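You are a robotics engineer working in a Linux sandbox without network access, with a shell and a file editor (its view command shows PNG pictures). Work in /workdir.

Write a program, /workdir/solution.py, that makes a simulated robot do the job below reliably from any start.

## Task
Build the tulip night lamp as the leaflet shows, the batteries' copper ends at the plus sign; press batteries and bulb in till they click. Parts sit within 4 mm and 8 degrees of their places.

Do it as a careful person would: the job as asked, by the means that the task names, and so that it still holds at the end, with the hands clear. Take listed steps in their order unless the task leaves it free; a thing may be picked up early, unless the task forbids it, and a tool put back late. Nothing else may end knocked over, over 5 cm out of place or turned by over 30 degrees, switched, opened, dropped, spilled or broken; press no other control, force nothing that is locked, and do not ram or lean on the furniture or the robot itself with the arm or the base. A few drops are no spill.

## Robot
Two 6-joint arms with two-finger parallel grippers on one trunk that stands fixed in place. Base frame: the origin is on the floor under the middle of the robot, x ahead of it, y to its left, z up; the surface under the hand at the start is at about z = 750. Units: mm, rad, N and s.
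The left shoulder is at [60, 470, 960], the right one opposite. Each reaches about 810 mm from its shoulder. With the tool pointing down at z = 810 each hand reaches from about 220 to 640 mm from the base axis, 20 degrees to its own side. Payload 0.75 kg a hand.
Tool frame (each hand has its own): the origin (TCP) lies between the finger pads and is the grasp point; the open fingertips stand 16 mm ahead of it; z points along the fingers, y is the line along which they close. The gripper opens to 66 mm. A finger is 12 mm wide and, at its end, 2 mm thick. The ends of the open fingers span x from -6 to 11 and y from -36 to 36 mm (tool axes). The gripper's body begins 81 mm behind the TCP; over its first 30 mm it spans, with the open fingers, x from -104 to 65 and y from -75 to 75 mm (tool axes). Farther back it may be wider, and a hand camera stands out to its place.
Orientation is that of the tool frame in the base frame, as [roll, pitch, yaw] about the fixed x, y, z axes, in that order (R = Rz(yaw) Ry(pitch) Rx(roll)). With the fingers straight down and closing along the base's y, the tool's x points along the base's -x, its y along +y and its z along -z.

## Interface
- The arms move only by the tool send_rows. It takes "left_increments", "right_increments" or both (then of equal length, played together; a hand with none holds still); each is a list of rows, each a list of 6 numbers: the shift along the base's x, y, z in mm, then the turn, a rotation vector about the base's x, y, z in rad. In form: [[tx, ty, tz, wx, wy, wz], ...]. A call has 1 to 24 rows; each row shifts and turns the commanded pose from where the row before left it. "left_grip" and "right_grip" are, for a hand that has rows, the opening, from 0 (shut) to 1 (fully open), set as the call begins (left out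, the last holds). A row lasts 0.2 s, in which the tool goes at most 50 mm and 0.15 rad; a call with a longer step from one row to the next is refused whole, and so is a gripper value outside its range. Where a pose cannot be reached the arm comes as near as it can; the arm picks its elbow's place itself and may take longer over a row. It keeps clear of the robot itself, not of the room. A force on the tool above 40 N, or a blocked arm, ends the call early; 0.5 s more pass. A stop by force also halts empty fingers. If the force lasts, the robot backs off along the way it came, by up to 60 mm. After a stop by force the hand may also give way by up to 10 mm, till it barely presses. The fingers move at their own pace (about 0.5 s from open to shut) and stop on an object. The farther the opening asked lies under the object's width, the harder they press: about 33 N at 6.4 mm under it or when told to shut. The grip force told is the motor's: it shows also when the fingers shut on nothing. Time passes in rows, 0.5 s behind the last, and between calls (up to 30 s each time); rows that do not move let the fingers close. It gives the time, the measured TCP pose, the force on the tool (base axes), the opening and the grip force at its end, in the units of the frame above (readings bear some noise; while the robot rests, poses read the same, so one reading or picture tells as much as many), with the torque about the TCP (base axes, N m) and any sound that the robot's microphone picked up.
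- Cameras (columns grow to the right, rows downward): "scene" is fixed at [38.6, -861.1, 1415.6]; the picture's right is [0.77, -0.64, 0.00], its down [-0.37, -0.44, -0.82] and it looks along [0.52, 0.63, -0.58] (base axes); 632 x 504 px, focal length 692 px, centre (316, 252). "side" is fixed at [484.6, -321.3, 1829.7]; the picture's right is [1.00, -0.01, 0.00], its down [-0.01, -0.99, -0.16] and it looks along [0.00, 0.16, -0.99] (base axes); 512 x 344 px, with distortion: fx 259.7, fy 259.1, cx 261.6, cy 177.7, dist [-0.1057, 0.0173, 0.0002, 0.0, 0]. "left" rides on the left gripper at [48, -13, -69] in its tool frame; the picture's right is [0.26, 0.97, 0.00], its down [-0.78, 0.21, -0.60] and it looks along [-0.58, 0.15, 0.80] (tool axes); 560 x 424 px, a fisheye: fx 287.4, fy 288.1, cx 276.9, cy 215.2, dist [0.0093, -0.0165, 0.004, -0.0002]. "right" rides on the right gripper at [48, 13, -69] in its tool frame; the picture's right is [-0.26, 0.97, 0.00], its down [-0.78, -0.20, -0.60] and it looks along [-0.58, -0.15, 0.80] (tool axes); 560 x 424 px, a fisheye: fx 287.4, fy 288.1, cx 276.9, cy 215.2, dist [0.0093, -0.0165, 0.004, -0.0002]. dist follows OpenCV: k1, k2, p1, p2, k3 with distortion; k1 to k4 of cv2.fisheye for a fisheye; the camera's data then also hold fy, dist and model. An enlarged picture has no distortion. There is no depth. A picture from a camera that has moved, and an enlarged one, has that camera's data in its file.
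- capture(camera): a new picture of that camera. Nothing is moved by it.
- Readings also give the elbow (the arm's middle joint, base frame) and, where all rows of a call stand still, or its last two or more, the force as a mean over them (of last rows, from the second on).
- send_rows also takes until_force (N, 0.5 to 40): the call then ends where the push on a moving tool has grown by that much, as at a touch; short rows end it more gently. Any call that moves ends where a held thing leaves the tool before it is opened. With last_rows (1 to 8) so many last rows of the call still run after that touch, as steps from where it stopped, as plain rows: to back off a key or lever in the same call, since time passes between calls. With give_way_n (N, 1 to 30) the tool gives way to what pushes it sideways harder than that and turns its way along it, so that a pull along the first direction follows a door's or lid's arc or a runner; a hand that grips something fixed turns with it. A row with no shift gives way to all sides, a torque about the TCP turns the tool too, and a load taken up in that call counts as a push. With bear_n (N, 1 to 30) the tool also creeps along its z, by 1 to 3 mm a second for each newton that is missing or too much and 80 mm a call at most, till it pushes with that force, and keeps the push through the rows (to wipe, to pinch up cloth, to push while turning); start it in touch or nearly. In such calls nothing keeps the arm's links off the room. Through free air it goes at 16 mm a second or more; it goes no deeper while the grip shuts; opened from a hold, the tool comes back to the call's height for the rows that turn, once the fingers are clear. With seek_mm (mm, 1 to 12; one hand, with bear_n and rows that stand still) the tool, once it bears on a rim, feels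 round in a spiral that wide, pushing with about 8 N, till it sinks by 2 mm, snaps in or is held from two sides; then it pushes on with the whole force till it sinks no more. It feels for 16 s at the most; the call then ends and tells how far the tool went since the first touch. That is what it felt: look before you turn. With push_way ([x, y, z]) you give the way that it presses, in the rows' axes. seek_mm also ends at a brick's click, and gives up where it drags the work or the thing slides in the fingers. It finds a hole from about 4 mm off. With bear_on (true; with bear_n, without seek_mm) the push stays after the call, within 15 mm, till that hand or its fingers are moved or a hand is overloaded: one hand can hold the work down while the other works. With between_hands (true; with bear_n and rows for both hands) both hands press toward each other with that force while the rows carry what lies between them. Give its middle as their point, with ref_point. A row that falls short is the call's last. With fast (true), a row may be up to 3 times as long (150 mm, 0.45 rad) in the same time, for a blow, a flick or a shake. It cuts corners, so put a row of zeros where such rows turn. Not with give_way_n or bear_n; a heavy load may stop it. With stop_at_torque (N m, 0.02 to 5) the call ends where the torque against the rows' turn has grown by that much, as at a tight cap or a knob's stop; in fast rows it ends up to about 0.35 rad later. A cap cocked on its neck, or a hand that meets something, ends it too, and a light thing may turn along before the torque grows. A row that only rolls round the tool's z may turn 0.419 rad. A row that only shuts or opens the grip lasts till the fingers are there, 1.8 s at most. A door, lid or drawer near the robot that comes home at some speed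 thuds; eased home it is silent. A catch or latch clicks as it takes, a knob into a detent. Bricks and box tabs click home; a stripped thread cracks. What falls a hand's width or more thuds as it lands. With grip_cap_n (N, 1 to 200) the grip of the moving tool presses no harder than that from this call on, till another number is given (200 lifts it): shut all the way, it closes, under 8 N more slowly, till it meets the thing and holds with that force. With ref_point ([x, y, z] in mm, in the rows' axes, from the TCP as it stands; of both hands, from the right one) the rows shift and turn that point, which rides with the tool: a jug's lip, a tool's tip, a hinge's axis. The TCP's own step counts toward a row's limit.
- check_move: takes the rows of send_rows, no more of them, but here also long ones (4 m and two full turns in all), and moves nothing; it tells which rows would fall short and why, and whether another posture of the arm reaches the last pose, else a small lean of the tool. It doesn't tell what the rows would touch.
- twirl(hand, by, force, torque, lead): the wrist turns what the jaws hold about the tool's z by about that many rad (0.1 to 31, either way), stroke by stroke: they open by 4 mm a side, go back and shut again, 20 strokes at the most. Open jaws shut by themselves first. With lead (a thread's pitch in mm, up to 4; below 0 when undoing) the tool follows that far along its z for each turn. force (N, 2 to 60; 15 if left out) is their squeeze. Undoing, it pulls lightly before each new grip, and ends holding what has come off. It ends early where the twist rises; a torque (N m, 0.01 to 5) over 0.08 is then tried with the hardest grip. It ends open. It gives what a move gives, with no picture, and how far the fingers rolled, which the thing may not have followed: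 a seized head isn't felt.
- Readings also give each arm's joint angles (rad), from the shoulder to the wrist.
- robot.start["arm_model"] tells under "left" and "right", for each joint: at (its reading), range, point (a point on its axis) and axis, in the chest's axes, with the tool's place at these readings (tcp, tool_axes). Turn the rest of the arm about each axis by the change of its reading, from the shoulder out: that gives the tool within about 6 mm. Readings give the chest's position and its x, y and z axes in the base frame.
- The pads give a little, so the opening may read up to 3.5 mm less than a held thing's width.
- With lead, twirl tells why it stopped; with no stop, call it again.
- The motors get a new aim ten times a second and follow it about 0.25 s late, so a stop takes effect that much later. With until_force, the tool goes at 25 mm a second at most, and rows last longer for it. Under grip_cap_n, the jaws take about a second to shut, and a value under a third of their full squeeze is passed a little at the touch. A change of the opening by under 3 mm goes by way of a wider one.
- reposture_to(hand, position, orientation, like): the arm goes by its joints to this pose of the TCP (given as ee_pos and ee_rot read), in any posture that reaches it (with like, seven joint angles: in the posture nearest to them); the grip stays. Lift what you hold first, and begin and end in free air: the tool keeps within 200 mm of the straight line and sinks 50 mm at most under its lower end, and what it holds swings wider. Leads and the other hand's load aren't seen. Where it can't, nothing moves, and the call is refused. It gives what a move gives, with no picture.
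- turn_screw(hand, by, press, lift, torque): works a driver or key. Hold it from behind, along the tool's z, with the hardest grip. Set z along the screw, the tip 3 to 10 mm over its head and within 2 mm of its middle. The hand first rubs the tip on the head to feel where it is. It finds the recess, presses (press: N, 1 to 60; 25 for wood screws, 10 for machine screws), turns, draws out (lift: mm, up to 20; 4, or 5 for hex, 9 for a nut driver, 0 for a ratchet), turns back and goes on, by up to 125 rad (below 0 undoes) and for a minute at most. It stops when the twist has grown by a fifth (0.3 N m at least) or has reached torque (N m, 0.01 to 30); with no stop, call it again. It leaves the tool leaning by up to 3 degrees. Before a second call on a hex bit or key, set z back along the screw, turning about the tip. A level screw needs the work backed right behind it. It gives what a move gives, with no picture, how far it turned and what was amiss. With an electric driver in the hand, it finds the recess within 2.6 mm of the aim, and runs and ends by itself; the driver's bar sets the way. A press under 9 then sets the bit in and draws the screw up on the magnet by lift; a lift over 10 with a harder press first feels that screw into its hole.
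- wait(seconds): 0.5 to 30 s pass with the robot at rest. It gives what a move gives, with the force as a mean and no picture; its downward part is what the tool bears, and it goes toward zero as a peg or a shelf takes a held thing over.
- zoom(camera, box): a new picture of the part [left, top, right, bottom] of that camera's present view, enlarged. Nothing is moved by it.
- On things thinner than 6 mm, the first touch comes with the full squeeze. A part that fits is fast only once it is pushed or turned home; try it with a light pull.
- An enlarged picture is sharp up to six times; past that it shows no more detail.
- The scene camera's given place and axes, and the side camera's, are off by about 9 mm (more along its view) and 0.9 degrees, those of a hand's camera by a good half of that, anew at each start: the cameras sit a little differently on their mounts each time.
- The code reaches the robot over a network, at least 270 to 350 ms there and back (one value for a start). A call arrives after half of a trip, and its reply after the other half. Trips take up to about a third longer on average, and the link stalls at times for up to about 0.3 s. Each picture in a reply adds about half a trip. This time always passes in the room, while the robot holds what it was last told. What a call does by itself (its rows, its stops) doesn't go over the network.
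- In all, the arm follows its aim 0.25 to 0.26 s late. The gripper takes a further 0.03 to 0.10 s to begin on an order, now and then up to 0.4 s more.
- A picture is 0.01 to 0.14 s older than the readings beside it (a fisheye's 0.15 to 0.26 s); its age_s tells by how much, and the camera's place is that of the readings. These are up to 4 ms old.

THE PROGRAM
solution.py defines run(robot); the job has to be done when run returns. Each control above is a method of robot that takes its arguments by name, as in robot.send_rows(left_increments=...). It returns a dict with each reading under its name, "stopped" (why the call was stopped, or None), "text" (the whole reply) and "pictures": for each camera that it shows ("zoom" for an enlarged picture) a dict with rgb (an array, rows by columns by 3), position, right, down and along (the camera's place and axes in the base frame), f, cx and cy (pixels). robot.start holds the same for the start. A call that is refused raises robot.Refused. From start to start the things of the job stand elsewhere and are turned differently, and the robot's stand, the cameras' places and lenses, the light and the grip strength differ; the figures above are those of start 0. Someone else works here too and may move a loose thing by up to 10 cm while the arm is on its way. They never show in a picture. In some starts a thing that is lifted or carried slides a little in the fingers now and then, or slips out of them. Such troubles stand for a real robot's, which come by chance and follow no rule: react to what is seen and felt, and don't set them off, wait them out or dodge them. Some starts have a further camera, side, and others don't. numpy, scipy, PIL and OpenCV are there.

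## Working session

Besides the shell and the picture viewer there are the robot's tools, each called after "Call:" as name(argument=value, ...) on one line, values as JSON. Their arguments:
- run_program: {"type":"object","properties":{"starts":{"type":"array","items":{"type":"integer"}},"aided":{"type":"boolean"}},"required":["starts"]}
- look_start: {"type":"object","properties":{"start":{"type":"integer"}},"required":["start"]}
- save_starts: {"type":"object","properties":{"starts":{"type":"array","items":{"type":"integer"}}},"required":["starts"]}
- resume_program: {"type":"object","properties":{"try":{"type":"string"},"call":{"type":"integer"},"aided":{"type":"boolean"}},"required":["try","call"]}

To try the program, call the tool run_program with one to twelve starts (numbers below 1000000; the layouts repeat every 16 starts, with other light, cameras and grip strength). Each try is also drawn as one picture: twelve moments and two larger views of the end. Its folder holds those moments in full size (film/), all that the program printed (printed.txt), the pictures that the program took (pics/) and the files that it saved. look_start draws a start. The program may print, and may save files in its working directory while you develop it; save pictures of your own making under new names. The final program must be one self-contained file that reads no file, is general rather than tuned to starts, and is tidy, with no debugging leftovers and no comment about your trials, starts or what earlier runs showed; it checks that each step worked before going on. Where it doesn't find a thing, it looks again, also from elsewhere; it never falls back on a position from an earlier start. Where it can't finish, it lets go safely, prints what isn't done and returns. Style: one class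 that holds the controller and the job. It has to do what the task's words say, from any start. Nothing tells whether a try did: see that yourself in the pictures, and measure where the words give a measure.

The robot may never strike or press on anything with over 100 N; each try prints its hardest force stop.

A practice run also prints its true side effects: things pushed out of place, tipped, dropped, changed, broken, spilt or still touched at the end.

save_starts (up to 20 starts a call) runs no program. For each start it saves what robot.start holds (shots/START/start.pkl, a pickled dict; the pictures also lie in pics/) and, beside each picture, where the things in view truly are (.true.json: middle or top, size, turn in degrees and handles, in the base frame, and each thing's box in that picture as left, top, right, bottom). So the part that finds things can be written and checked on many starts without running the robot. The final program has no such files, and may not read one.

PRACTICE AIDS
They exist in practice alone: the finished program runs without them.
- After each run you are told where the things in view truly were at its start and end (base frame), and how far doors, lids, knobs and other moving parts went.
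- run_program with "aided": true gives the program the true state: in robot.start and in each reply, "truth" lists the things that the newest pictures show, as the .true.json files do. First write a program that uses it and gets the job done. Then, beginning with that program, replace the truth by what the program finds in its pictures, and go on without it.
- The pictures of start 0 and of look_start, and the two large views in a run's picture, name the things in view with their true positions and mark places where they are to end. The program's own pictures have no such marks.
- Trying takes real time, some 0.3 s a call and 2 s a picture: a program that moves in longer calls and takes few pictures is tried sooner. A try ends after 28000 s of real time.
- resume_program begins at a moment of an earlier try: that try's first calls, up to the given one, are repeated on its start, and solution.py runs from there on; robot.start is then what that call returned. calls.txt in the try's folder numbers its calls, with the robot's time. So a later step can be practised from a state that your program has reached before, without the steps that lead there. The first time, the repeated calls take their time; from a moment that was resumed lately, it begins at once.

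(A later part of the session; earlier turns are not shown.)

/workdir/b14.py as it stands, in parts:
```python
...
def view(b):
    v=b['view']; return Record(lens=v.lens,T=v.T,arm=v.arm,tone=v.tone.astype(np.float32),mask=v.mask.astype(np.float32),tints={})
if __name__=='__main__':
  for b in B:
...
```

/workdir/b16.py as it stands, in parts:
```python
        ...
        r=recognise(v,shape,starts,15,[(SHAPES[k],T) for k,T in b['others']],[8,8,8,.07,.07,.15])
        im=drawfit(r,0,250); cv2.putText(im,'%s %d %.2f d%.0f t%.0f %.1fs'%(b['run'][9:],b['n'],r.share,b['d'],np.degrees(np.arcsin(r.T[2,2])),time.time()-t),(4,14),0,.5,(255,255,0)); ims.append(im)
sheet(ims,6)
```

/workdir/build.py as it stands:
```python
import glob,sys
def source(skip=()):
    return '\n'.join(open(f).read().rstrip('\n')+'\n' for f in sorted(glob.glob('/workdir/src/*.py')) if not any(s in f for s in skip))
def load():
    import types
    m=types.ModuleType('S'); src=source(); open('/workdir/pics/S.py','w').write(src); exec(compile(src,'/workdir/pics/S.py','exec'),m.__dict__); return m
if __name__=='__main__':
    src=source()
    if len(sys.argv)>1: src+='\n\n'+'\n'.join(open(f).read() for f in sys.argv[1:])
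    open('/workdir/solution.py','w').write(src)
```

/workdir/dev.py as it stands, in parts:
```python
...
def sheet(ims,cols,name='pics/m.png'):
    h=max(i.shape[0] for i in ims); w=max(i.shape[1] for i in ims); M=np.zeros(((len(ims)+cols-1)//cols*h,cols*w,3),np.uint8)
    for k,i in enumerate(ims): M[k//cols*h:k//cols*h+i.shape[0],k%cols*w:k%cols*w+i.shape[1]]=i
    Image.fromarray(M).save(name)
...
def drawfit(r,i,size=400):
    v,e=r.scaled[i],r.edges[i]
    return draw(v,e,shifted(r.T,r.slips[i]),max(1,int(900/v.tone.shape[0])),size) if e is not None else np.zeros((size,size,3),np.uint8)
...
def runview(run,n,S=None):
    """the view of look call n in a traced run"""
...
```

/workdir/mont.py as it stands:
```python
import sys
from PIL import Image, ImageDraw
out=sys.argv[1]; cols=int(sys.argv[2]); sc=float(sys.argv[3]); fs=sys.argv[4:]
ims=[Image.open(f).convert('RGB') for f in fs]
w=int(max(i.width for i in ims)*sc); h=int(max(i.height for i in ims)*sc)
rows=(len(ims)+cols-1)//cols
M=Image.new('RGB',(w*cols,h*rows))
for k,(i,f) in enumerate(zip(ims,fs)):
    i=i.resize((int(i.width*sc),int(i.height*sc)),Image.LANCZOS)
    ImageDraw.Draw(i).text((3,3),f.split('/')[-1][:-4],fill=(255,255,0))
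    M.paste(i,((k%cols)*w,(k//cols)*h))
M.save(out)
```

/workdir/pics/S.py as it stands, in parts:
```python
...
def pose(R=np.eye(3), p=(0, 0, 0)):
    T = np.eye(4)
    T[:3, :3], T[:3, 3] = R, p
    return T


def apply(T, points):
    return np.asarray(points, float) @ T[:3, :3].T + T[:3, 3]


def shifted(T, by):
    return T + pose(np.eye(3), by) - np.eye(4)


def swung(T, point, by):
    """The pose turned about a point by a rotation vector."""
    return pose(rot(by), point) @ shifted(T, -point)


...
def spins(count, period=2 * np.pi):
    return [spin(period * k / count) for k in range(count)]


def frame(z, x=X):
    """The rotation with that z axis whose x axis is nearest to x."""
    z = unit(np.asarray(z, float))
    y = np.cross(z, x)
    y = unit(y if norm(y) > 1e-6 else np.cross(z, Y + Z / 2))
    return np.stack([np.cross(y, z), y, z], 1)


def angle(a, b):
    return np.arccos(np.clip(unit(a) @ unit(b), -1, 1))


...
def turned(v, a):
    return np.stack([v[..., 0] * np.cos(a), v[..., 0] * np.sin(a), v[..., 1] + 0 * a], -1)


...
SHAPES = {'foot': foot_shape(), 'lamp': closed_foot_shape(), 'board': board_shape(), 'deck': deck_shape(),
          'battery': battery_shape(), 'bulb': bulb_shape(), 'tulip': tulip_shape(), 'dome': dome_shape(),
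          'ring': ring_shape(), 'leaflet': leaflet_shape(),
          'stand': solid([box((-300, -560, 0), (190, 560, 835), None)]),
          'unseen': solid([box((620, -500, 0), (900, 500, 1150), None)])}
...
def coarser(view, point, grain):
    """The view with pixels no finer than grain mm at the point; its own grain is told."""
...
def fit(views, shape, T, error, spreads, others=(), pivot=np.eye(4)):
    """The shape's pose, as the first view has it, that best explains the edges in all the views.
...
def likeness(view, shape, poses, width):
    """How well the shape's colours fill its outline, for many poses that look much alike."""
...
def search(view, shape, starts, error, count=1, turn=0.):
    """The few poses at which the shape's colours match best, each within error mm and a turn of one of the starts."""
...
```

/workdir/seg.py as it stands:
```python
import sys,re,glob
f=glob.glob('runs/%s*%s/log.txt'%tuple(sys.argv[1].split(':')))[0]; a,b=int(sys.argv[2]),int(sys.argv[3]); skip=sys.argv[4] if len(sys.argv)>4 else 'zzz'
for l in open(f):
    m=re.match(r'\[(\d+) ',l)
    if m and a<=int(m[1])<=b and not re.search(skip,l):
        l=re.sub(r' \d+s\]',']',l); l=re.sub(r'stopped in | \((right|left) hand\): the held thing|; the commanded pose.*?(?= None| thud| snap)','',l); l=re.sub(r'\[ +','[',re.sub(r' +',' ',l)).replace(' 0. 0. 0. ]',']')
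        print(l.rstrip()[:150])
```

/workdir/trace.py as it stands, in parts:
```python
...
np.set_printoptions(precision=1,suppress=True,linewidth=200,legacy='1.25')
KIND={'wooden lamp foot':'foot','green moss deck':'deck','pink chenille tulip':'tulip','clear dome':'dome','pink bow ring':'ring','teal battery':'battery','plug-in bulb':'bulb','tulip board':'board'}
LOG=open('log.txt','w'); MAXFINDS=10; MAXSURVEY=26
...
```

```bash
cd /workdir && python3 seg.py 027:90 195 222; echo ------; python3 seg.py 027:88 548 566; echo -----; python3 seg.py 025:66 440 456;  echo -----; python3 seg.py 025:74 192 206; sed -n 80,120p dev.py
```

```text
[195] mv r [7.2 3.9 18. 1. -2.3 -0.2] -> [597.5 -222.9 780.6] F [0.8 -0.8 7.9] gap 12.8 g32.9
[195] seated True 0.49 0.51 True
[196] mv r [0. 0. 0. 0. 0. 0.] -> [597. -221.8 779.3] F [0. -0.6 3.8] gap 25.4 g0.0
[197] mv r [7.4 2. 62.1 0.5 -2.1 0. ] -> [595.4 -222.1 812.6] F [-1.5 -0.9 -4.3] gap 25.9 g0.1
[197] placed True
[198] fit track foot 0.87 moved [-0. -0.1 -0.1 -0. 0. -0.1] vs [-6.6 12.9 0.6]
[198] fit track battery 0.86 moved [0.2 -0.5 -1. -0.6 0.1 -0. ] vs [-6.4 14.4 -0.5]
[198] checked True 1.03 0.53
[198] === install deck
[200] fit find deck 0.85 moved [0. 0.2 0.3 0.1 -0.2 0. ] vs [-2.7 10.1 1.8]
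[200] plan deck [407.3 -405.9 759.8] right cost 0.2 final lean 12 gap 66
[201] mv r [-17. -18.9 -74. 0.4 -9.7 43.3] -> [413.1 -414.7 822.1] F [2.2 0. 3.3] gap 66.0 g0.0
[202] fit track deck 0.85 moved [-0. -0.4 -0.3 0. 0.2 -0.1] vs [-2.7 9.8 1.5]
[203] mv r [-4.1 6.1 -9.4 -1.9 1.9 1.1] -> [407.5 -407.2 813.1] F [1.5 -0.5 3.2] gap 66.0 g0.1
[204] mv r [0.2 0.5 -8.3] -> [408.6 -407.4 804.9] F [1.3 0.8 2.5] gap 66.0 g0.1
[205] mv r [-1.1 1. -1.1] -> [407.1 -407.2 803.6] F [2.8 -1.1 2.2] gap 66.0 g0.0
[206] mv r [0.4 0.8 -8.9] -> [407. -406.4 793.9] F [0.7 0.3 2.8] gap 66.0 g0.0
[207] mv r [0.5 0. -8.1] -> [407.2 -406.3 786.1] F [-0.5 -1.2 3.2] gap 66.0 g0.0
[208] mv r [0. 0. 0. 0. 0. 0.] -> [407.7 -405.4 786.1] F [-0.9 -1.1 3. ] gap 55.3 g32.6
[209] mv r [6.9 2.4 56.2 0.6 -1.6 -0.1] -> [406.3 -403.3 826.7] F [-0.3 -0.6 -5.1] gap 55.3 g32.7
[210] fit held deck 0.78 moved [-0.5 0. 0.3 0. -0.1 -0.5] vs [-3.4 9.6 1.4]
[210] picked True
[211] ! right row 17 left the tool None F [8.1 3.4 -2.7]
[211] mv r [167.9 181.9 -7.6 0.4 1.2 61.7] -> [549.1 -269.5 834.3] F [8.1 3.4 -2.7] gap 0.1 g26.1
[211] lost deck [547.6 -268.7 753.7]
[212] mv r [2.7 1.1 22.2 0.4 -1. -0. ] -> [549.5 -270.9 853.5] F [2.5 1. -2.5] gap 0.1 g25.8
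[212] placed False
[214] fit find deck 0.09 moved [-11.1 -10.1 4.5 5.5 -1. 85.3] vs [19.7 47.9 -17.9]
[216] fit detect deck 0.16 moved [-9.1 0.5 12.3 -4.1 -0.3 -2.1] vs [11.6 44.3 -9.7]
[218] fit find deck 0.08 moved [-6.8 -11.5 1.2 -0.6 -0.3 0.2] vs [23.3 46.3 -21.1]
[220] fit detect deck 0.14 moved [-13.6 -4.3 19.7 -2.8 0.6 -0.6] vs [7.3 32.2 -2.3]
------
[548] mv r [-1. 0. -5.1] -> [503.7 -207.4 982.5] F [1. 0.2 2.4] gap 24.7 g1.6
[549] fit track dome 0.93 moved [0.1 -0.1 0.2 -0. -0. 0. ] vs [-1.6 1.3 -0.1]
[549] fit held ring 0.83 moved [0.4 -0. -0.2 0.2 -0.2 0.7] vs [-0.7 2.4 1.3]
[550] mv r [-0.3 0. -6.8] -> [503.4 -207.4 976.7] F [1.8 -0.1 3.4] gap 24.7 g1.5
[551] mv r [-0.1 0.1 -5.5] -> [503.3 -207.7 970.9] F [1.6 0.5 3.1] gap 24.7 g1.2
[552] mv r [-0. 0.4 -5.4] -> [504.1 -206.4 966.2] F [0.6 -0.3 1.2] gap 36.9 g0.0
[553] ! right None thud F [0.2 -0.4 2.2]
[553] mv r [-0.9 -1. -5.6] -> [502.3 -207.4 959. ] F [0.2 -0.4 2.2] gap 24.4 g0.0
[554] mv r [1. 0. -4.9] -> [503.3 -206.8 954. ] F [-0.4 0.6 3. ] gap 24.4 g0.0
[555] mv r [-0. -0.5 -4.6] -> [502.9 -207.3 948.4] F [0.2 0.3 2.8] gap 24.4 g0.1
[555] sunk 1.11
[556] fit track dome 0.90 moved [0.6 0.8 0.1 0.1 -0.1 0. ] vs [-1. 0.9 -0. ]
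[556] fit slid ring 0.32 moved [-9.7 -5.3 -5.5 10.3 -13.4 0. ] vs [-117.2 -46.3 166.9]
[556] lost ring [512.4 -201.1 927.5]
[556] seated None 1.41 0.65 False
[557] mv r [0. 0. 0. 0. 0. 0.] -> [503.2 -207.6 946.4] F [-1.9 -1.1 0.7] gap 39.3 g0.2
[558] mv r [1.4 1. 60.2 1. -1.7 0.1] -> [503.4 -206.7 985.5] F [0.8 0.5 -2.8] gap 39.3 g0.0
[558] placed True
[559] fit track dome 0.93 moved [-0.2 -0.4 -0.2 -0.1 0. -0. ] vs [-1.2 0.7 -0.2]
[559] fit track ring 0.06 moved [-0.1 -4.8 0.8 1.8 -1. -0.5] vs [-103.3 -43. 171.2]
[559] checked False 0.27 0.11
[561] fit find ring 0.14 moved [-11.6 3.7 6.5 -1.5 0.6 3.1] vs [-114.8 -33.8 176.6]
[563] fit detect ring 0.17 moved [-4.9 1.6 3.7 1.1 0.9 -100. ] vs [-2.4 6.3 -0. ]
[565] fit find ring 0.11 moved [-3.5 -6.3 -6.5 -0.1 0.1 -0.1] vs [-106.6 -44.2 163.7]
-----
[440] fit find dome 0.97 moved [-0.4 -0.6 -0.6 0. -0. -0.7] vs [-8.4 -1.6 0.1]
[440] plan dome [443.6 -524.6 758.1] right cost 0.0 final lean 22 gap 36
[441] mv r [15.1 -58. -30.8 20.6 -17.3 -5.5] -> [442.9 -523.4 956.9] F [-0.5 -0.8 2.6] gap 35.8 g0.0
[442] fit track dome 0.94 moved [0. 0.2 -0.5 -0. 0.2 0. ] vs [-8.1 -1.3 -0.4]
[443] mv r [0.6 -3.2 -4.8 -1.5 1. 0.3] -> [444.1 -527.1 951.3] F [0.8 -0.3 3.3] gap 35.8 g0.0
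[444] mv r [-0.3 2.1 -4.6] -> [443.9 -524.5 947. ] F [1.4 -0.1 3. ] gap 35.8 g0.0
[445] mv r [-0. 0.3 -8.3] -> [443.4 -524.2 938.9] F [0.1 -0.2 2.7] gap 35.8 g0.1
[446] mv r [0.4 -0.1 -8.4] -> [443.8 -524.4 930.6] F [0.8 -0.7 3.8] gap 35.8 g0.0
[447] mv r [0.1 0.2 -8.5] -> [443.9 -524.5 922.1] F [0.3 -0.1 2.7] gap 35.8 g0.0
[448] mv r [0. 0. 0. 0. 0. 0.] -> [444.1 -524.6 921.6] F [-0.5 -1.8 10. ] gap 15.1 g31.0
[449] ! right row 7 left the tool None F [0.2 -0.3 0. ]
[449] mv r [2.9 0.5 58.3 0. -1.7 0. ] -> [444.1 -522.5 961.8] F [0.2 -0.3 0. ] gap 0.0 g24.1
[449] lost dome [441.4 -520.8 751.1]
[450] mv r [0. 0. 0. 0. 0. 0.] -> [444.2 -522.5 961.9] F [-0.2 -0.4 -0.6] gap 36.2 g0.1
[451] mv r [0.3 -0.3 46.8 -0.2 -0.8 0.1] -> [444.1 -522. 997.1] F [0.5 0.6 -4. ] gap 36.2 g0.1
[451] picked False
[453] fit find dome 0.97 moved [1.4 -2.2 7. -0.6 -0.9 -0.6] vs [-8.2 -1.1 0.1]
[453] plan dome [442.7 -523.1 758.1] right cost 0.4 final lean 12 gap 36
[454] mv r [40.7 -30.2 -19.6 7.7 6. -5.8] -> [443.2 -523.6 960.3] F [0.1 0.3 3.3] gap 36.1 g0.1
[455] fit track dome 0.94 moved [0.2 0.1 -0.2] vs [-7.9 -0.9 -0.2]
[456] mv r [0.9 0.2 -15.6] -> [443.7 -522.4 944.9] F [0.3 -0.6 2.5] gap 36.1 g0.1
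-----
[192] mv r [-1.8 -28.6 -68.4 3. -5.2 4. ] -> [415.1 -419.8 821.6] F [1.2 -0.5 2.4] gap 65.6 g0.1
[193] fit track deck 0.84 moved [0.3 0.1 -0. 0. 0. 0.2] vs [1.9 3.9 1.7]
[194] mv r [-1.6 5.3 -8.8 0.6 1. 1.4] -> [413.5 -413.8 813.3] F [1.5 0. 2.9] gap 65.6 g0.1
[195] mv r [-1.1 0.9 -7.1] -> [412.4 -413.1 805.4] F [1.2 0.3 1.8] gap 65.6 g0.0
[196] mv r [-0.3 0.8 -9.7] -> [412.5 -413.3 795.5] F [1.7 -0.2 2.8] gap 65.6 g0.1
[197] mv r [-0.4 1. -9.5] -> [411.9 -411.7 786.4] F [2. 0.4 3.5] gap 65.6 g0.0
[198] mv r [0. 0. 0. 0. 0. 0.] -> [411.6 -411.7 785.8] F [-1.3 -0.9 5. ] gap 55.0 g32.3
[199] mv r [7. 2.3 56.2 0.6 -1.6 -0.1] -> [409.3 -409.1 827.3] F [-1.1 -0.1 -4.7] gap 55.0 g32.1
[200] fit held deck 0.84 moved [-0.3 -0.1 0.1 -0.1 -0. -0.3] vs [1.2 3.6 1.3]
[200] picked True
[201] ! right row 11 left the tool None F [6.4 1.7 -2.2]
[201] mv r [170.9 177.1 -8.7 0.4 1.1 60.9] -> [489.9 -352.8 839.1] F [6.4 1.7 -2.2] gap 0.1 g25.1
[201] lost deck [489.2 -352.6 752.4]
[202] mv r [2.7 1.4 14.4 0.4 -0.8 -0. ] -> [488.7 -352.7 850.2] F [0.7 0.5 -4. ] gap 0.1 g24.7
[202] placed False
[204] fit find deck 0.08 moved [-16.2 -13.2 2.1 0.6 2.8 -2.4] vs [30. 22.7 -3.5]
[206] fit detect deck 0.87 moved [0.4 -3. 5.5 -0.1 -0. 89.5] vs [1.3 3.9 1.5]
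                T=shifted(f.T,f.slips[i]); r,J=misfit(v,e,T); eye=apply(inv(T),v.T[:3,3]); A=np.zeros((len(r),n+6+3*m))
                for j,a in enumerate(alts):
                    P=outline(a,eye)[0]; d,k=cKDTree(P).query(e.points); A[:,j]=((P[k]-e.points)*J[:,:3]).sum(1)/.02*(d<.1)
                A[:,n:n+6]=J; A[:,n+6+3*i:n+9+3*i]=J[:,:3]; bc[n+6+3*i:n+9+3*i]-=f.T[:3,:3].T@f.slips[i]/play**2*10
                w=np.minimum(3*e.worth,1)/(1+(r/2.5)**2)**2; Hc+=A.T@(A*w[:,None]); bc+=A.T@(w*r)
            g=Hc[:n,n:]@np.linalg.inv(Hc[n:,n:]); H+=Hc[:n,:n]-g@Hc[n:,:n]; b+=bc[:n]-g@bc[n:]
        for k,d in zip(free,np.linalg.solve(H,b)): par[k]=round(par[k]+float(np.clip(d,-1,1)),2)
    print(np.round(sh,2),{k:par[k] for k in free})
    return par

def runview(run,n,S=None):
    """the view of look call n in a traced run"""
    V=pickle.load(open(f'runs/{run}/views.pkl','rb')); i=[k for k,v in enumerate(V) if v['n']==n][0]; r=V[i]
    f=[f for f in sorted(glob.glob(f'runs/{run}/pics/*.png')) if '/000_' not in f][i-len(V)]; p=loadpic(f); p0=loadpic(sorted(glob.glob(f'runs/*_start{run.split("start")[1]}/pics/000_{r["hand"]}.png'))[-1])
    v=Record(lens=lens_of(p),T=r['T'],tints={},tone=cv2.GaussianBlur(p['rgb']*colour_gains(p0['rgb']),(0,0),.6),rec=r,arm=sys.intern(r['hand']),q=r['q'],rgb=p['rgb'],whole='model' in p)
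    tool=forward(SHOULDERS[r['hand']]+r['error'][12:],r['q']+r['error'][:6]); v.tool=tool
    m=finger_mask(lens_of(p0),inv(tool)@v.T,r['gap'],p0['rgb'].shape[:2])
    if not v.whole:
        grid=np.stack(np.meshgrid(np.arange(560),np.arange(560)),-1); m=sample(m,project(lens_of(p0),rays_of(v,grid)@v.T[:3,:3]))
    v.mask=m; return v
```

```bash
cd /workdir && python3 seg.py 027:87 478 620 ' mv ' | cut -c1-130 | head -90; cat v1.py
```

```text
[479] sunk 0.6
[481] fit track dome 0.85 moved [-0.5 -0.4 -0.3 -0. 0. 0. ] vs [0.1 -7.4 0.2]
[481] fit slid ring 0.49 moved [12.9 11.7 3.3 36.5 -0.6 2.1] vs [12. -7.1 -2.1]
[481] seated False 1.89 0.88 False
[482] ! right None thud F [-4.5 -2.4 -0.9]
[483] placed True
[483] === install ring
[485] fit find ring 0.30 moved [-12.6 -11.2 -11.7 -1.7 0. -0.6] vs [-68.4 -219.5 167.7]
[487] fit detect ring 0.61 moved [4.6 -5.1 4.3 0.9 0.4 -39.4] vs [0.4 -12.5 9.5]
[489] fit find ring 0.15 moved [-8.7 -13.5 -1.3 0.4 0.7 2.4] vs [-64.8 -222.1 178.2]
[491] fit detect ring 0.60 moved [6.5 -0.3 1.4 2.1 0.2 -38.1] vs [2.3 -10.8 6.4]
[496] fit detect ring 0.50 moved [-1.1 -8.4 12.7 2.1 0.5 -48.1] vs [-8.4 -15.9 17.8]
[499] fit detect ring 0.61 moved [4.7 -12.7 2.3 -0.6 0.1 -1.7] vs [-331.5 -734.4 7.7]
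[500] fit detect ring 0.36 moved [-3.5 -23.9 3.2 -0.5 0.5 -107.2] vs [-259.3 -739.2 8.5]
[503] fit detect ring 0.41 moved [20.6 -28.9 0.2 0.3 1.2 -95.2] vs [-230.4 -742.1 5.5]
[506] fit detect ring 0.29 moved [4.1 -2.5 0.7 -1.1 -0.1 107.7] vs [-329.7 -811.1 6. ]
[507] fit detect ring 0.28 moved [-7.2 -3.2 -0.7 0.3 2.1 -116.2] vs [-260.1 -814. 4.6]
[508] fit detect ring 0.13 moved [14.6 -10.2 14. -0.1 0.1 -4.6] vs [-366.7 -910.6 19.3]
[511] fit detect ring 0.32 moved [-4.9 -16. -18. 1.7 4.1 -130.8] vs [-252.2 -819.7 -12.5]
[512] fit detect ring 0.39 moved [-9.5 -7.8 -10.7 1.2 -0.5 108.6] vs [-288.1 -815.3 -5.5]
[518] fit detect ring 0.75 moved [6.2 -4.1 2.6 0.6 -0.2 -49.9] vs [-1.2 -5.8 7.8]
[520] fit find ring 0.67 moved [1.4 -2.3 -2.5 -0.4 -0.1 -3.7] vs [-0. -7.8 5.3]
[523] fit track ring 0.71 moved [2.8 0.2 -5.2 1.4 0.5 -2.4] vs [2.7 -7.6 0.1]
[523] plan ring [557.9 64.4 748.9] left cost 11.3 via [292.5 33.9 758. ] lean 30 gap 47
[526] fit track ring 0.74 moved [-0. 0.6 1.5 -0.2 -3. 2.1] vs [2.4 -7.1 1.4]
[531] ! left row 2 left the tool None F [1.9 0.6 -0.6]
[532] ! left row 2 left the tool None F [2.5 -0.9 0.4]
[534] fit held ring 0.70 moved [0.5 -1.8 0.6 -2.7 -0.2 -1.7] vs [2.1 -6.2 1. ]
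[534] picked True
[537] fit held ring 0.70 moved [-0.7 0. -0.3 0.2 1.6 -0.4] vs [3.2 -3.3 1.1]
[544] sunk 1.4
[545] fit held ring 0.50 moved [-0.2 -0.1 0.6 0.2 -5.7 0.1] vs [1.5 -2.9 1.2]
[545] seated True 2.45 0.57 False
[547] placed True
[549] fit find ring 0.56 moved [-1.6 -1.3 -2.8 0.7 4.1 1.4] vs [1.4 -4.1 -0.1]
[551] fit detect ring 0.60 moved [0.8 -21.8 2.6 -5.7 1.9 -178.3] vs [1.7 -4.2 -0. ]
[553] fit find ring 0.48 moved [-0.8 -1.4 -3.2 -0.3 0.6 0.8] vs [1.7 -4.2 -0.6]
[555] fit detect ring 0.64 moved [3. -21.6 5.9 0.9 0.7 176.8] vs [3.9 -4.3 3.2]
[560] fit detect ring 0.33 moved [-0.8 -4.1 -1.8 0.1 -0.7 113.1] vs [-73.2 -784.7 -4.5]
[561] fit detect ring 0.27 moved [8.3 10.3 -2. -0. -1.2 0. ] vs [18.6 -779.9 -4.7]
[562] fit detect ring 0.17 moved [11.6 -19.3 12.2 -0.1 0.1 100. ] vs [-105.4 -886. 9.4]
[565] fit detect ring 0.32 moved [-8.9 -8.9 -10.9 2.1 3. -113.3] vs [4.4 -789.8 -13.6]
[566] fit detect ring 0.43 moved [-10.3 -8. -10.8 1.3 -0.1 108.8] vs [-29.8 -789. -13.6]
[569] fit detect ring 0.53 moved [5.6 -18.6 -2.4 -0.5 -0.3 -6.7] vs [-69.5 -711. -5.1]
[572] fit detect ring 0.40 moved [9.2 -3.2 10.4 0.5 -0.8 2.4] vs [22.3 -693. 7.6]
[575] fit detect ring 0.74 moved [1.1 -14. -14.6 -0.6 -0. -178.1] vs [4. 4.8 -17.3]
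[577] fit find ring 0.70 moved [0.7 -7. 13.3 0.7 4. 0.3] vs [5.3 -2.3 -4. ]
[579] fit track ring 0.56 moved [-0.7 -1.6 5.1 -0.6 -7.7 -1.2] vs [3.5 -3.9 1.1]
[579] plan ring [296.1 33.1 757.8] right cost 0.9 final lean 15 gap 39
[582] fit track ring 0.42 moved [-1. 0.1 0.2 -3. -1. -0.6] vs [2.4 -3.3 1. ]
[583] picked False
[585] fit find ring 0.52 moved [-0.5 0.9 -2.2 -4.4 5.5 2.5] vs [3.6 -2.3 -1.5]
[587] fit detect ring 0.54 moved [-1.6 -21.7 0.8 -3.7 -5.8 -176.1] vs [3.9 -1.9 -2.3]
[589] fit find ring 0.50 moved [-0.9 0.8 -2.5 -4.3 5.7 2.6] vs [3.2 -2.5 -1.8]
[591] fit detect ring 0.57 moved [-2.3 -21.9 1. -4. -6.1 -176. ] vs [3.2 -2.9 -2.1]
[594] fit detect ring 0.75 moved [1.2 -13.9 -14.4 -0.6 -0. -178. ] vs [4.1 3.8 -17.2]
[596] fit find ring 0.65 moved [-1.2 -6.9 16.1 -0.7 4.4 -0.3] vs [3.5 -3. -1.2]
[598] fit track ring 0.53 moved [-0.1 -1.6 2.7 -5.5 -5.6 0.3] vs [2.6 -3.9 1. ]
[600] fit detect ring 0.63 moved [1. -21.5 -1.2 -1. -3.3 -177.4] vs [1.4 0.6 -4.2]
[603] fit detect ring 0.74 moved [1.1 -13.5 -14.2 -0.6 0. -178.1] vs [4. 4.1 -16.9]
[605] fit find ring 0.68 moved [3.4 -6. 11.2 -0.8 0.3 -0.1] vs [7.4 -1.8 -5.8]
[607] fit track ring 0.51 moved [-4.5 -2. 4.6 -2.2 1.5 0.5] vs [3.1 -3.5 -1.4]
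[609] fit detect ring 0.60 moved [3.3 -23.3 2.6 0. 1.1 -178.6] vs [1.2 -3.2 -0.1]
[612] fit detect ring 0.74 moved [0.5 -13.5 -14.2 -0.6 -0. -178.2] vs [3.4 3.4 -17. ]
[614] fit find ring 0.56 moved [-0.1 -6.8 16. -2. 4.1 1.3] vs [3.7 -3.1 -1.1]
[616] fit track ring 0.50 moved [-1.5 -1.8 3. -4.3 -1.8 -0.5] vs [2. -4.3 1.5]
[618] fit detect ring 0.62 moved [2.1 -21.4 -2. 3.4 -1.8 -179.3] vs [-0.3 -1.7 -4.9]
from dev import *
run=sys.argv[1]; ims=[]
for n in map(int,sys.argv[2:]):
    im=cv2.resize(runview(run,n).rgb,(400,400)); cv2.putText(im,str(n),(4,14),0,.5,(255,255,0)); ims.append(im)
sheet(ims,4)
```

```bash
cd /workdir && cat > t1.py <<'E'
from dev import *
CASES=[('027_start94',505,'ring'),('027_start94',511,'ring'),('027_start84',537,'ring'),('027_start84',540,'ring'),('027_start81',583,'ring'),('027_start88',563,'ring'),
('027_start87',487,'ring'),('027_start87',518,'ring'),('027_start87',520,'ring'),('027_start87',549,'ring'),('027_start87',575,'ring'),('027_start87',585,'ring'),
('027_start90',214,'deck'),('027_start90',216,'deck'),('027_start90',218,'deck'),('027_start90',220,'deck')]
NAME={'ring':'pink bow ring','deck':'green moss deck'}
def tumbled(shape,n=90,m=14):
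    z=1-(np.arange(n)+.5)*2/n
    axes=turned(np.c_[np.sqrt(1-z*z),z],2.4*np.arange(n))
    return [pose(frame(a))@t for a in axes for t in spins(m if shape.turns==1 else 1)]
def sought(view,shape,place,error,others,keep=8):
    starts=[shifted(T,place-apply(T,shape.middle)) for T in tumbled(shape)]
    t0=time.process_time()
    scaled=coarser(view,place,error/16); steps=np.linspace(-error,error,11)
    shifts=np.array(list(product(steps,steps,steps[2::3])))@frame(place-view.T[:3,3]).T; found=[]
    for T in starts:
        poses=np.tile(T,(len(shifts),1,1)); poses[:,:3,3]+=shifts
        sc=likeness(scaled,shape,poses,min(error/4,2.5*shape.step)); found.append((sc.max(),poses[sc.argmax()]))
    best=[T for _,T in sorted(found,key=lambda i:-i[0])[:keep]]
    t1=time.process_time()
    best=[search(view,shape,[swung(T,apply(T,shape.middle),np.array(a)*.13) for a in product((-1,0,1),repeat=3)],error/3)[0] for T in best]
    t2=time.process_time()
    rs=[fit([view],shape,T,3+shape.radius/20,[8,8,8,.2,.2,.2],others) for T in best]
    print('  t %.1f %.1f %.1f'%(t1-t0,t2-t1,time.process_time()-t2),[('%.2f'%r.share,int(np.degrees(angle(r.T[:3,2],Z)))) for r in rs])
    return max(rs,key=lambda r:r.share)
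if __name__=='__main__':
  ims=[]
  for run,n,kind in CASES[int(sys.argv[1])::2]:
    v=runview(run,n); t=[t for t in v.rec['truth'] if t['name']==NAME[kind]][0]; sh=SHAPES[kind]
    others=[(SHAPES[k],T) for k,T in v.rec['things'] if k not in(kind,'stand','unseen')]
    print(run,n,t['centre'],t['tilt'],t['yaw'])
    r=sought(v,sh,np.array(t['centre'])+(4,-5,6),17 if kind=='ring' else 24,others)
    print('  ->%.2f'%r.share,apply(r.T,sh.middle)-t['centre'],np.degrees(angle(r.T[:3,2],Z)))
    im=drawfit(r,0,300); cv2.putText(im,'%s %d %.2f'%(run[-2:],n,r.share),(4,14),0,.5,(255,255,0)); ims.append(im)
  sheet(ims,4,'pics/m%s.png'%sys.argv[1])
E
export OMP_NUM_THREADS=1; (python3 t1.py 0 > /tmp/a0 2>&1 &) ; python3 t1.py 1 > /tmp/a1 2>&1; sleep 8; cat /tmp/a0 /tmp/a1; python3 mont.py pics/m.png 1 1 pics/m0.png pics/m1.png
```

```text
Still running in the background as job /tmp/bash_jobs.1000/a175c4bb4a0f (pid 11116).
```

```bash
cd /workdir && cat /tmp/a0 /tmp/a1; ps aux | grep t1.py | head
```

```text
027_start94 511 [477.0, -55.0, 950.0] 27 -100.0
  t 93.2 11.6 2.4 [('0.88', 31), ('0.88', 31), ('0.62', 119), ('0.93', 25), ('0.57', 54), ('0.54', 62), ('0.81', 146), ('0.88', 30)]
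  ->0.93 [-5.98 -0.29  1.34] 25.707819448880993
027_start84 540 [294.0, -130.0, 950.0] 37 -175.0
  t 76.5 14.1 2.5 [('0.79', 152), ('0.84', 35), ('0.80', 152), ('0.45', 39), ('0.60', 140), ('0.58', 94), ('0.63', 65), ('0.49', 153)]
  ->0.84 [10.32  4.38  0.79] 35.060114081185134
027_start88 563 [620.0, -160.0, 766.0] 143 76.0
  t 81.8 12.4 2.1 [('0.19', 65), ('0.27', 66), ('0.28', 83), ('0.18', 67), ('0.23', 85), ('0.37', 64), ('0.24', 67), ('0.18', 101)]
  ->0.37 [11.    1.85 -4.52] 64.32737929915392
027_start87 518 [551.0, 69.0, 757.0] 180 131.0
  t 73.7 12.2 1.6 [('0.70', 85), ('0.83', 178), ('0.60', 11), ('0.78', 177), ('0.47', 95), ('0.45', 161), ('0.51', 26), ('0.66', 85)]
  ->0.83 [ 2.97 -8.16 -0.07] 178.59082701371864
027_start87 549 [292.0, 42.0, 765.0] 180 2.0
  t 64.8 9.6 1.4 [('0.57', 80), ('0.69', 149), ('0.77', 87), ('0.65', 88), ('0.76', 151), ('0.71', 31), ('0.65', 85), ('0.66', 85)]
  ->0.77 [ 1.12 -3.64 -0.77] 87.89497060950617
027_start87 585 [292.0, 42.0, 765.0] 180 2.0
  t 72.0 14.0 2.2 [('0.65', 59), ('0.56', 129), ('0.51', 78), ('0.57', 130), ('0.55', 29), ('0.53', 74), ('0.56', 87), ('0.49', 103)]
  ->0.65 [4.42 8.88 3.54] 59.626850060368625
027_start90 216 [518.0, -327.0, 788.0] 19 115.0
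  t 3.8 6.3 2.4 [('0.41', 131), ('0.59', 130), ('0.05', 143), ('0.57', 125), ('0.39', 141), ('0.07', 146), ('0.44', 105), ('0.26', 127)]
  ->0.59 [ -2.61   8.32 -13.34] 130.12710432179753
027_start90 220 [518.0, -327.0, 788.0] 19 115.0
  t 3.5 5.2 2.1 [('0.42', 137), ('0.23', 139), ('0.07', 158), ('0.64', 132), ('0.50', 125), ('0.24', 139), ('0.06', 169), ('0.00', 139)]
  ->0.64 [ -0.95  10.38 -14.83] 132.64852958650891
agent    11141  0.0  0.0   4320  2652 ?        S    07:35   0:00 grep t1.py
```

```bash
cd /workdir && sleep 45; cat /tmp/a0; python3 mont.py pics/m.png 1 1 pics/m0.png pics/m1.png
```

```text
027_start94 505 [477.0, -55.0, 950.0] 27 -100.0
  t 92.4 12.5 2.5 [('0.75', 143), ('0.74', 36), ('0.45', 103), ('0.61', 47), ('0.53', 42), ('0.63', 130), ('0.77', 142), ('0.95', 28)]
  ->0.95 [-5.41 -0.51  0.79] 28.01896369492484
027_start84 537 [294.0, -130.0, 950.0] 37 -175.0
  t 78.0 14.4 2.2 [('0.81', 35), ('0.74', 151), ('0.35', 94), ('0.49', 89), ('0.53', 124), ('0.60', 79), ('0.67', 89), ('0.81', 35)]
  ->0.81 [9.99 4.15 1.28] 35.267932975330645
027_start81 583 [482.0, -55.0, 949.0] 39 -167.0
  t 81.6 12.2 2.1 [('0.60', 143), ('0.71', 148), ('0.44', 150), ('0.51', 28), ('0.59', 74), ('0.56', 101), ('0.46', 87), ('0.30', 122)]
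  ->0.71 [-0.27 -6.22  2.58] 148.46763052210505
027_start87 487 [551.0, 69.0, 757.0] 180 131.0
  t 73.6 11.8 1.7 [('0.56', 107), ('0.52', 59), ('0.42', 67), ('0.66', 80), ('0.71', 177), ('0.50', 92), ('0.51', 112), ('0.71', 177)]
  ->0.71 [ 2.48 -7.4   1.41] 177.02425749752692
027_start87 520 [551.0, 69.0, 757.0] 180 131.0
  t 66.0 10.3 1.6 [('0.62', 8), ('0.59', 67), ('0.73', 176), ('0.49', 92), ('0.66', 63), ('0.55', 55), ('0.58', 114), ('0.53', 89)]
  ->0.73 [ 3.3  -7.61 -0.77] 176.59055382738345
027_start87 575 [292.0, 42.0, 765.0] 180 2.0
  t 74.3 14.6 2.3 [('0.52', 57), ('0.46', 121), ('0.47', 117), ('0.62', 33), ('0.49', 62), ('0.48', 66), ('0.47', 78), ('0.44', 120)]
  ->0.62 [ 2.85  2.57 -4.05] 33.0482672711964
027_start90 214 [518.0, -327.0, 788.0] 19 115.0
  t 4.2 5.9 2.2 [('0.52', 129), ('0.65', 133), ('0.01', 141), ('0.65', 125), ('0.57', 141), ('0.03', 146), ('0.08', 167), ('0.46', 108)]
  ->0.65 [ -2.04  12.12 -15.57] 125.7953724134618
027_start90 218 [518.0, -327.0, 788.0] 19 115.0
  t 3.7 6.0 2.2 [('0.57', 136), ('0.28', 140), ('0.51', 132), ('0.04', 163), ('0.07', 156), ('0.55', 124), ('0.54', 131), ('0.58', 155)]
  ->0.58 [ -4.19  12.02 -12.36] 155.6088684456432
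```

View /workdir/pics/m.png

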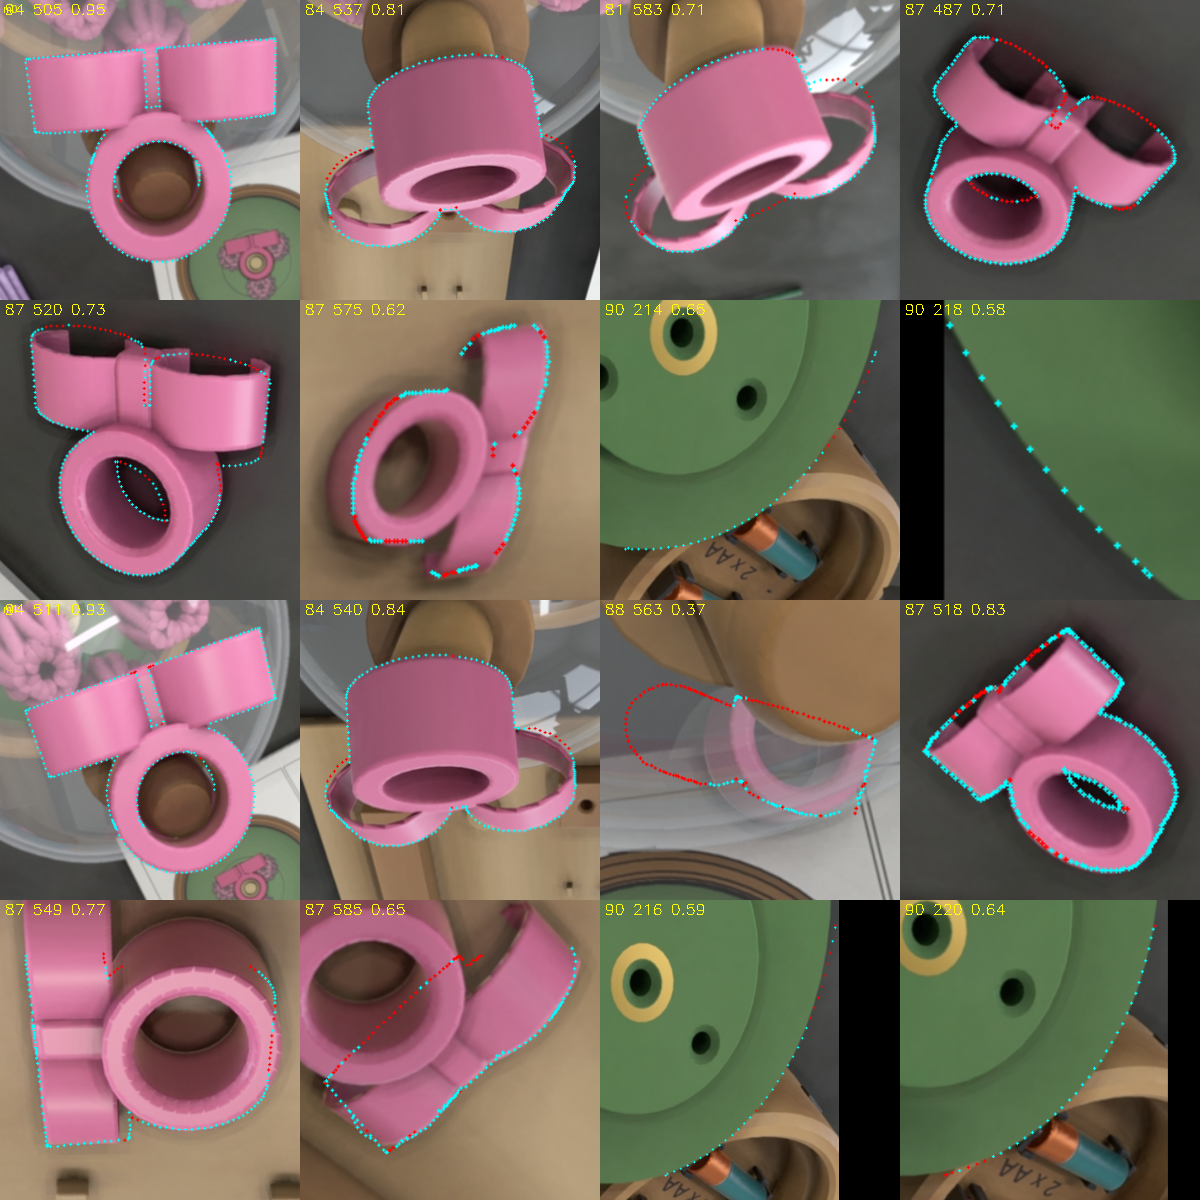

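```bash
cd /workdir && python3 r2.py 027 | cut -c1-420; grep -n "=== install" runs/027_start88/log.txt | head -3; python3 seg.py 027:88 60 200 | awk '/=== install batt/{c++} c==2' | cut -c1-120 | head -100
```

```text
75 UNFOLD BLOCKED UNFOLD BATT@74 |r105/1 P slid BATT@106 |r-90/0 P DECK@137 |r-0/0 P BULB@165 |r65/1 P TULI@197 |r25/0 P TULI@234 |r25/0 P chk(N 0 0) TULI@281 |r15/0 P s3/1 DOME@319 |r22/0 P RING@355 |r-0/0 P #offs slid #1 |r-0/0 LOST P- RING@402
80 BATT@76 |l-75/7* P |r-75/2 P BATT@146 |r75/1 P slid DECK@174 |r12/0 P BULB@201 |r55/0 P TULI@231 |r48/4 P TULI@272 |r40/0 P TULI@309 |r33/0 P chk(N 0 0) ! ! ! ! P DOME@390 |r32/0 P RING@432 |r15/4 ! P #offs s3/2 #1 |r30/4 P #offs slid s4/27 RING@499
81 BATT@69 |l90/5* P |r-75/2 P BATT@136 |l-75/8* P- |r90/5 P s6/1 chk(T 4 4) DECK@189 |r12/0 P s8/0 BULB@246 |l75/4 P TULI@278 |l48/4 P TULI@321 |r40/1 P TULI@362 |r33/1 P DOME@402 |r32/0 P RING@443 |l15/7* ! P |r30/2 P #offs slid slid X |r-30/4 ! ! P #1 |r30/2 ! ! slid P #offs slid LOST X RING@581 Exception: dev abort
82 BATT@84 |l75/5* P |r-75/1 P BATT@146 |l120/6* P |r-90/0 P DECK@214 |r12/0 P BULB@241 |r90/3 P TULI@272 |r48/4 P chk(N 1 0) TULI@328 |r33/0 P TULI@370 |r25/0 P DOME@438 |r22/0 P RING@482 |r-0/3 ! P #offs chk(T 0 5) #1 |r15/0 ! slid LOST P- RING@542
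84 BATT@77 |l-90/6* P |r-75/3 P BATT@144 |l-90/7* P |r-75/3 P DECK@206 |r-0/0 P BULB@236 |l90/9* slid P slid slid s5/2 |r75/3 P TULI@305 |l40/1 P TULI@347 |r40/0 P TULI@387 |r25/0 P DOME@434 |r22/0 P RING@471 |r-0/0 ! P #offs #1 |r-0/0 ! P #offs slid s7/37 RING@535 Exception: dev abort
86 BATT@83 |l90/11* P s3/1 |r-60/3 P BATT@146 |r-45/16* P slid slid s3/1 |r-90/1 P DECK@204 |r12/0 P BULB@233 |r75/5 P TULI@266 |r40/1 P TULI@306 |r33/0 P TULI@349 |r25/0 P s17/2 DOME@409 |r32/0 P RING@451 |r-15/1 ! ! P #offs #1 |r15/1 ! ! P- RING@510
87 BATT@74 |l-75/5* P |r-75/1 P BATT@139 |r-90/0 P DECK@179 |r12/0 P BULB@210 |r55/1 P TULI@240 |r33/0 P TULI@286 |r25/0 P TULI@326 |r25/0 P DOME@366 |r22/0 P RING@405 |r-15/0 P #offs s4/1 chk(T 1 5) #1 |r15/0 P #offs ! slid thud RING@483 |l30/11* ! ! P |r15/0 P- RuntimeError: the ring was los
88 UNFOLD BATT@83 |l-75/14* P- |l75/14* P- |l-75/18* P- |l-60/20* P- |l75/16* P- |l60/13* P |r-60/6 P BATT@222 |r90/0 P chk(T 4 1) DECK@252 |r12/0 P BULB@277 |r110/25* P- |r110/26* P |r55/1 P TULI@358 |r48/7 P chk(T 4 2) TULI@401 |r40/0 P TULI@442 |r25/0 P chk(N 1 0) DOME@484 |r22/0 P RING@525 |r30/3 ! P #offs thud slid LOST chk(F 0 0) Exception: dev abort
90 BATT@68 |l-135/21* P s6/1 |r90/2 P- |r90/9 P BATT@166 |r75/1 P DECK@198 |r12/0 P ! LOST X Exception: dev abort
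92 UNFOLD BATT@67 |r-75/2 P BATT@102 |r-90/0 P DECK@134 |r12/0 P BULB@167 |r65/1 P TULI@200 |r25/0 P chk(N 0 0) TULI@247 |r25/0 P chk(N 0 0) TULI@295 |r15/2 P slid chk(N 0 0) DOME@339 |r22/0 LOST P- |r12/0 P RING@390 |r-0/1 P #offs s4/4 chk(T 3 4) #1 |r-0/0 P- RING@446
94 BATT@65 |l90/5* P |r-75/1 P BATT@136 |r-75/1 P DECK@172 |r12/0 P BULB@200 |r55/0 P TULI@230 |l48/3 P chk(N 0 0) TULI@281 |l40/1 P slid s5/4 slid chk(N 0 0) TULI@354 |r40/0 P DOME@398 |r32/0 P RING@440 |l30/12* P slid |r30/2 P #offs slid slid s19/32 chk(N 1 0) Exception: dev abort
95 BATT@64 |l105/6* P |r90/0 P BATT@126 |l-60/10* P |r90/0 P DECK@188 |r12/0 P BULB@217 |l55/1 P TULI@252 |l40/2 P chk(T 3 2) TULI@326 |r40/0 P TULI@368 |r25/0 P DOME@407 |r22/0 P RING@443 |r15/1 ! P #offs s11/7 chk(T 11 13) PUSH-0.04 |r-0/0 SQ ! #1 |r-0/0 ! ! slid P #offs slid LOST X RING@533
60:[83 233s] === install battery
202:[222 632s] === install battery
241:[252 698s] === install deck
```

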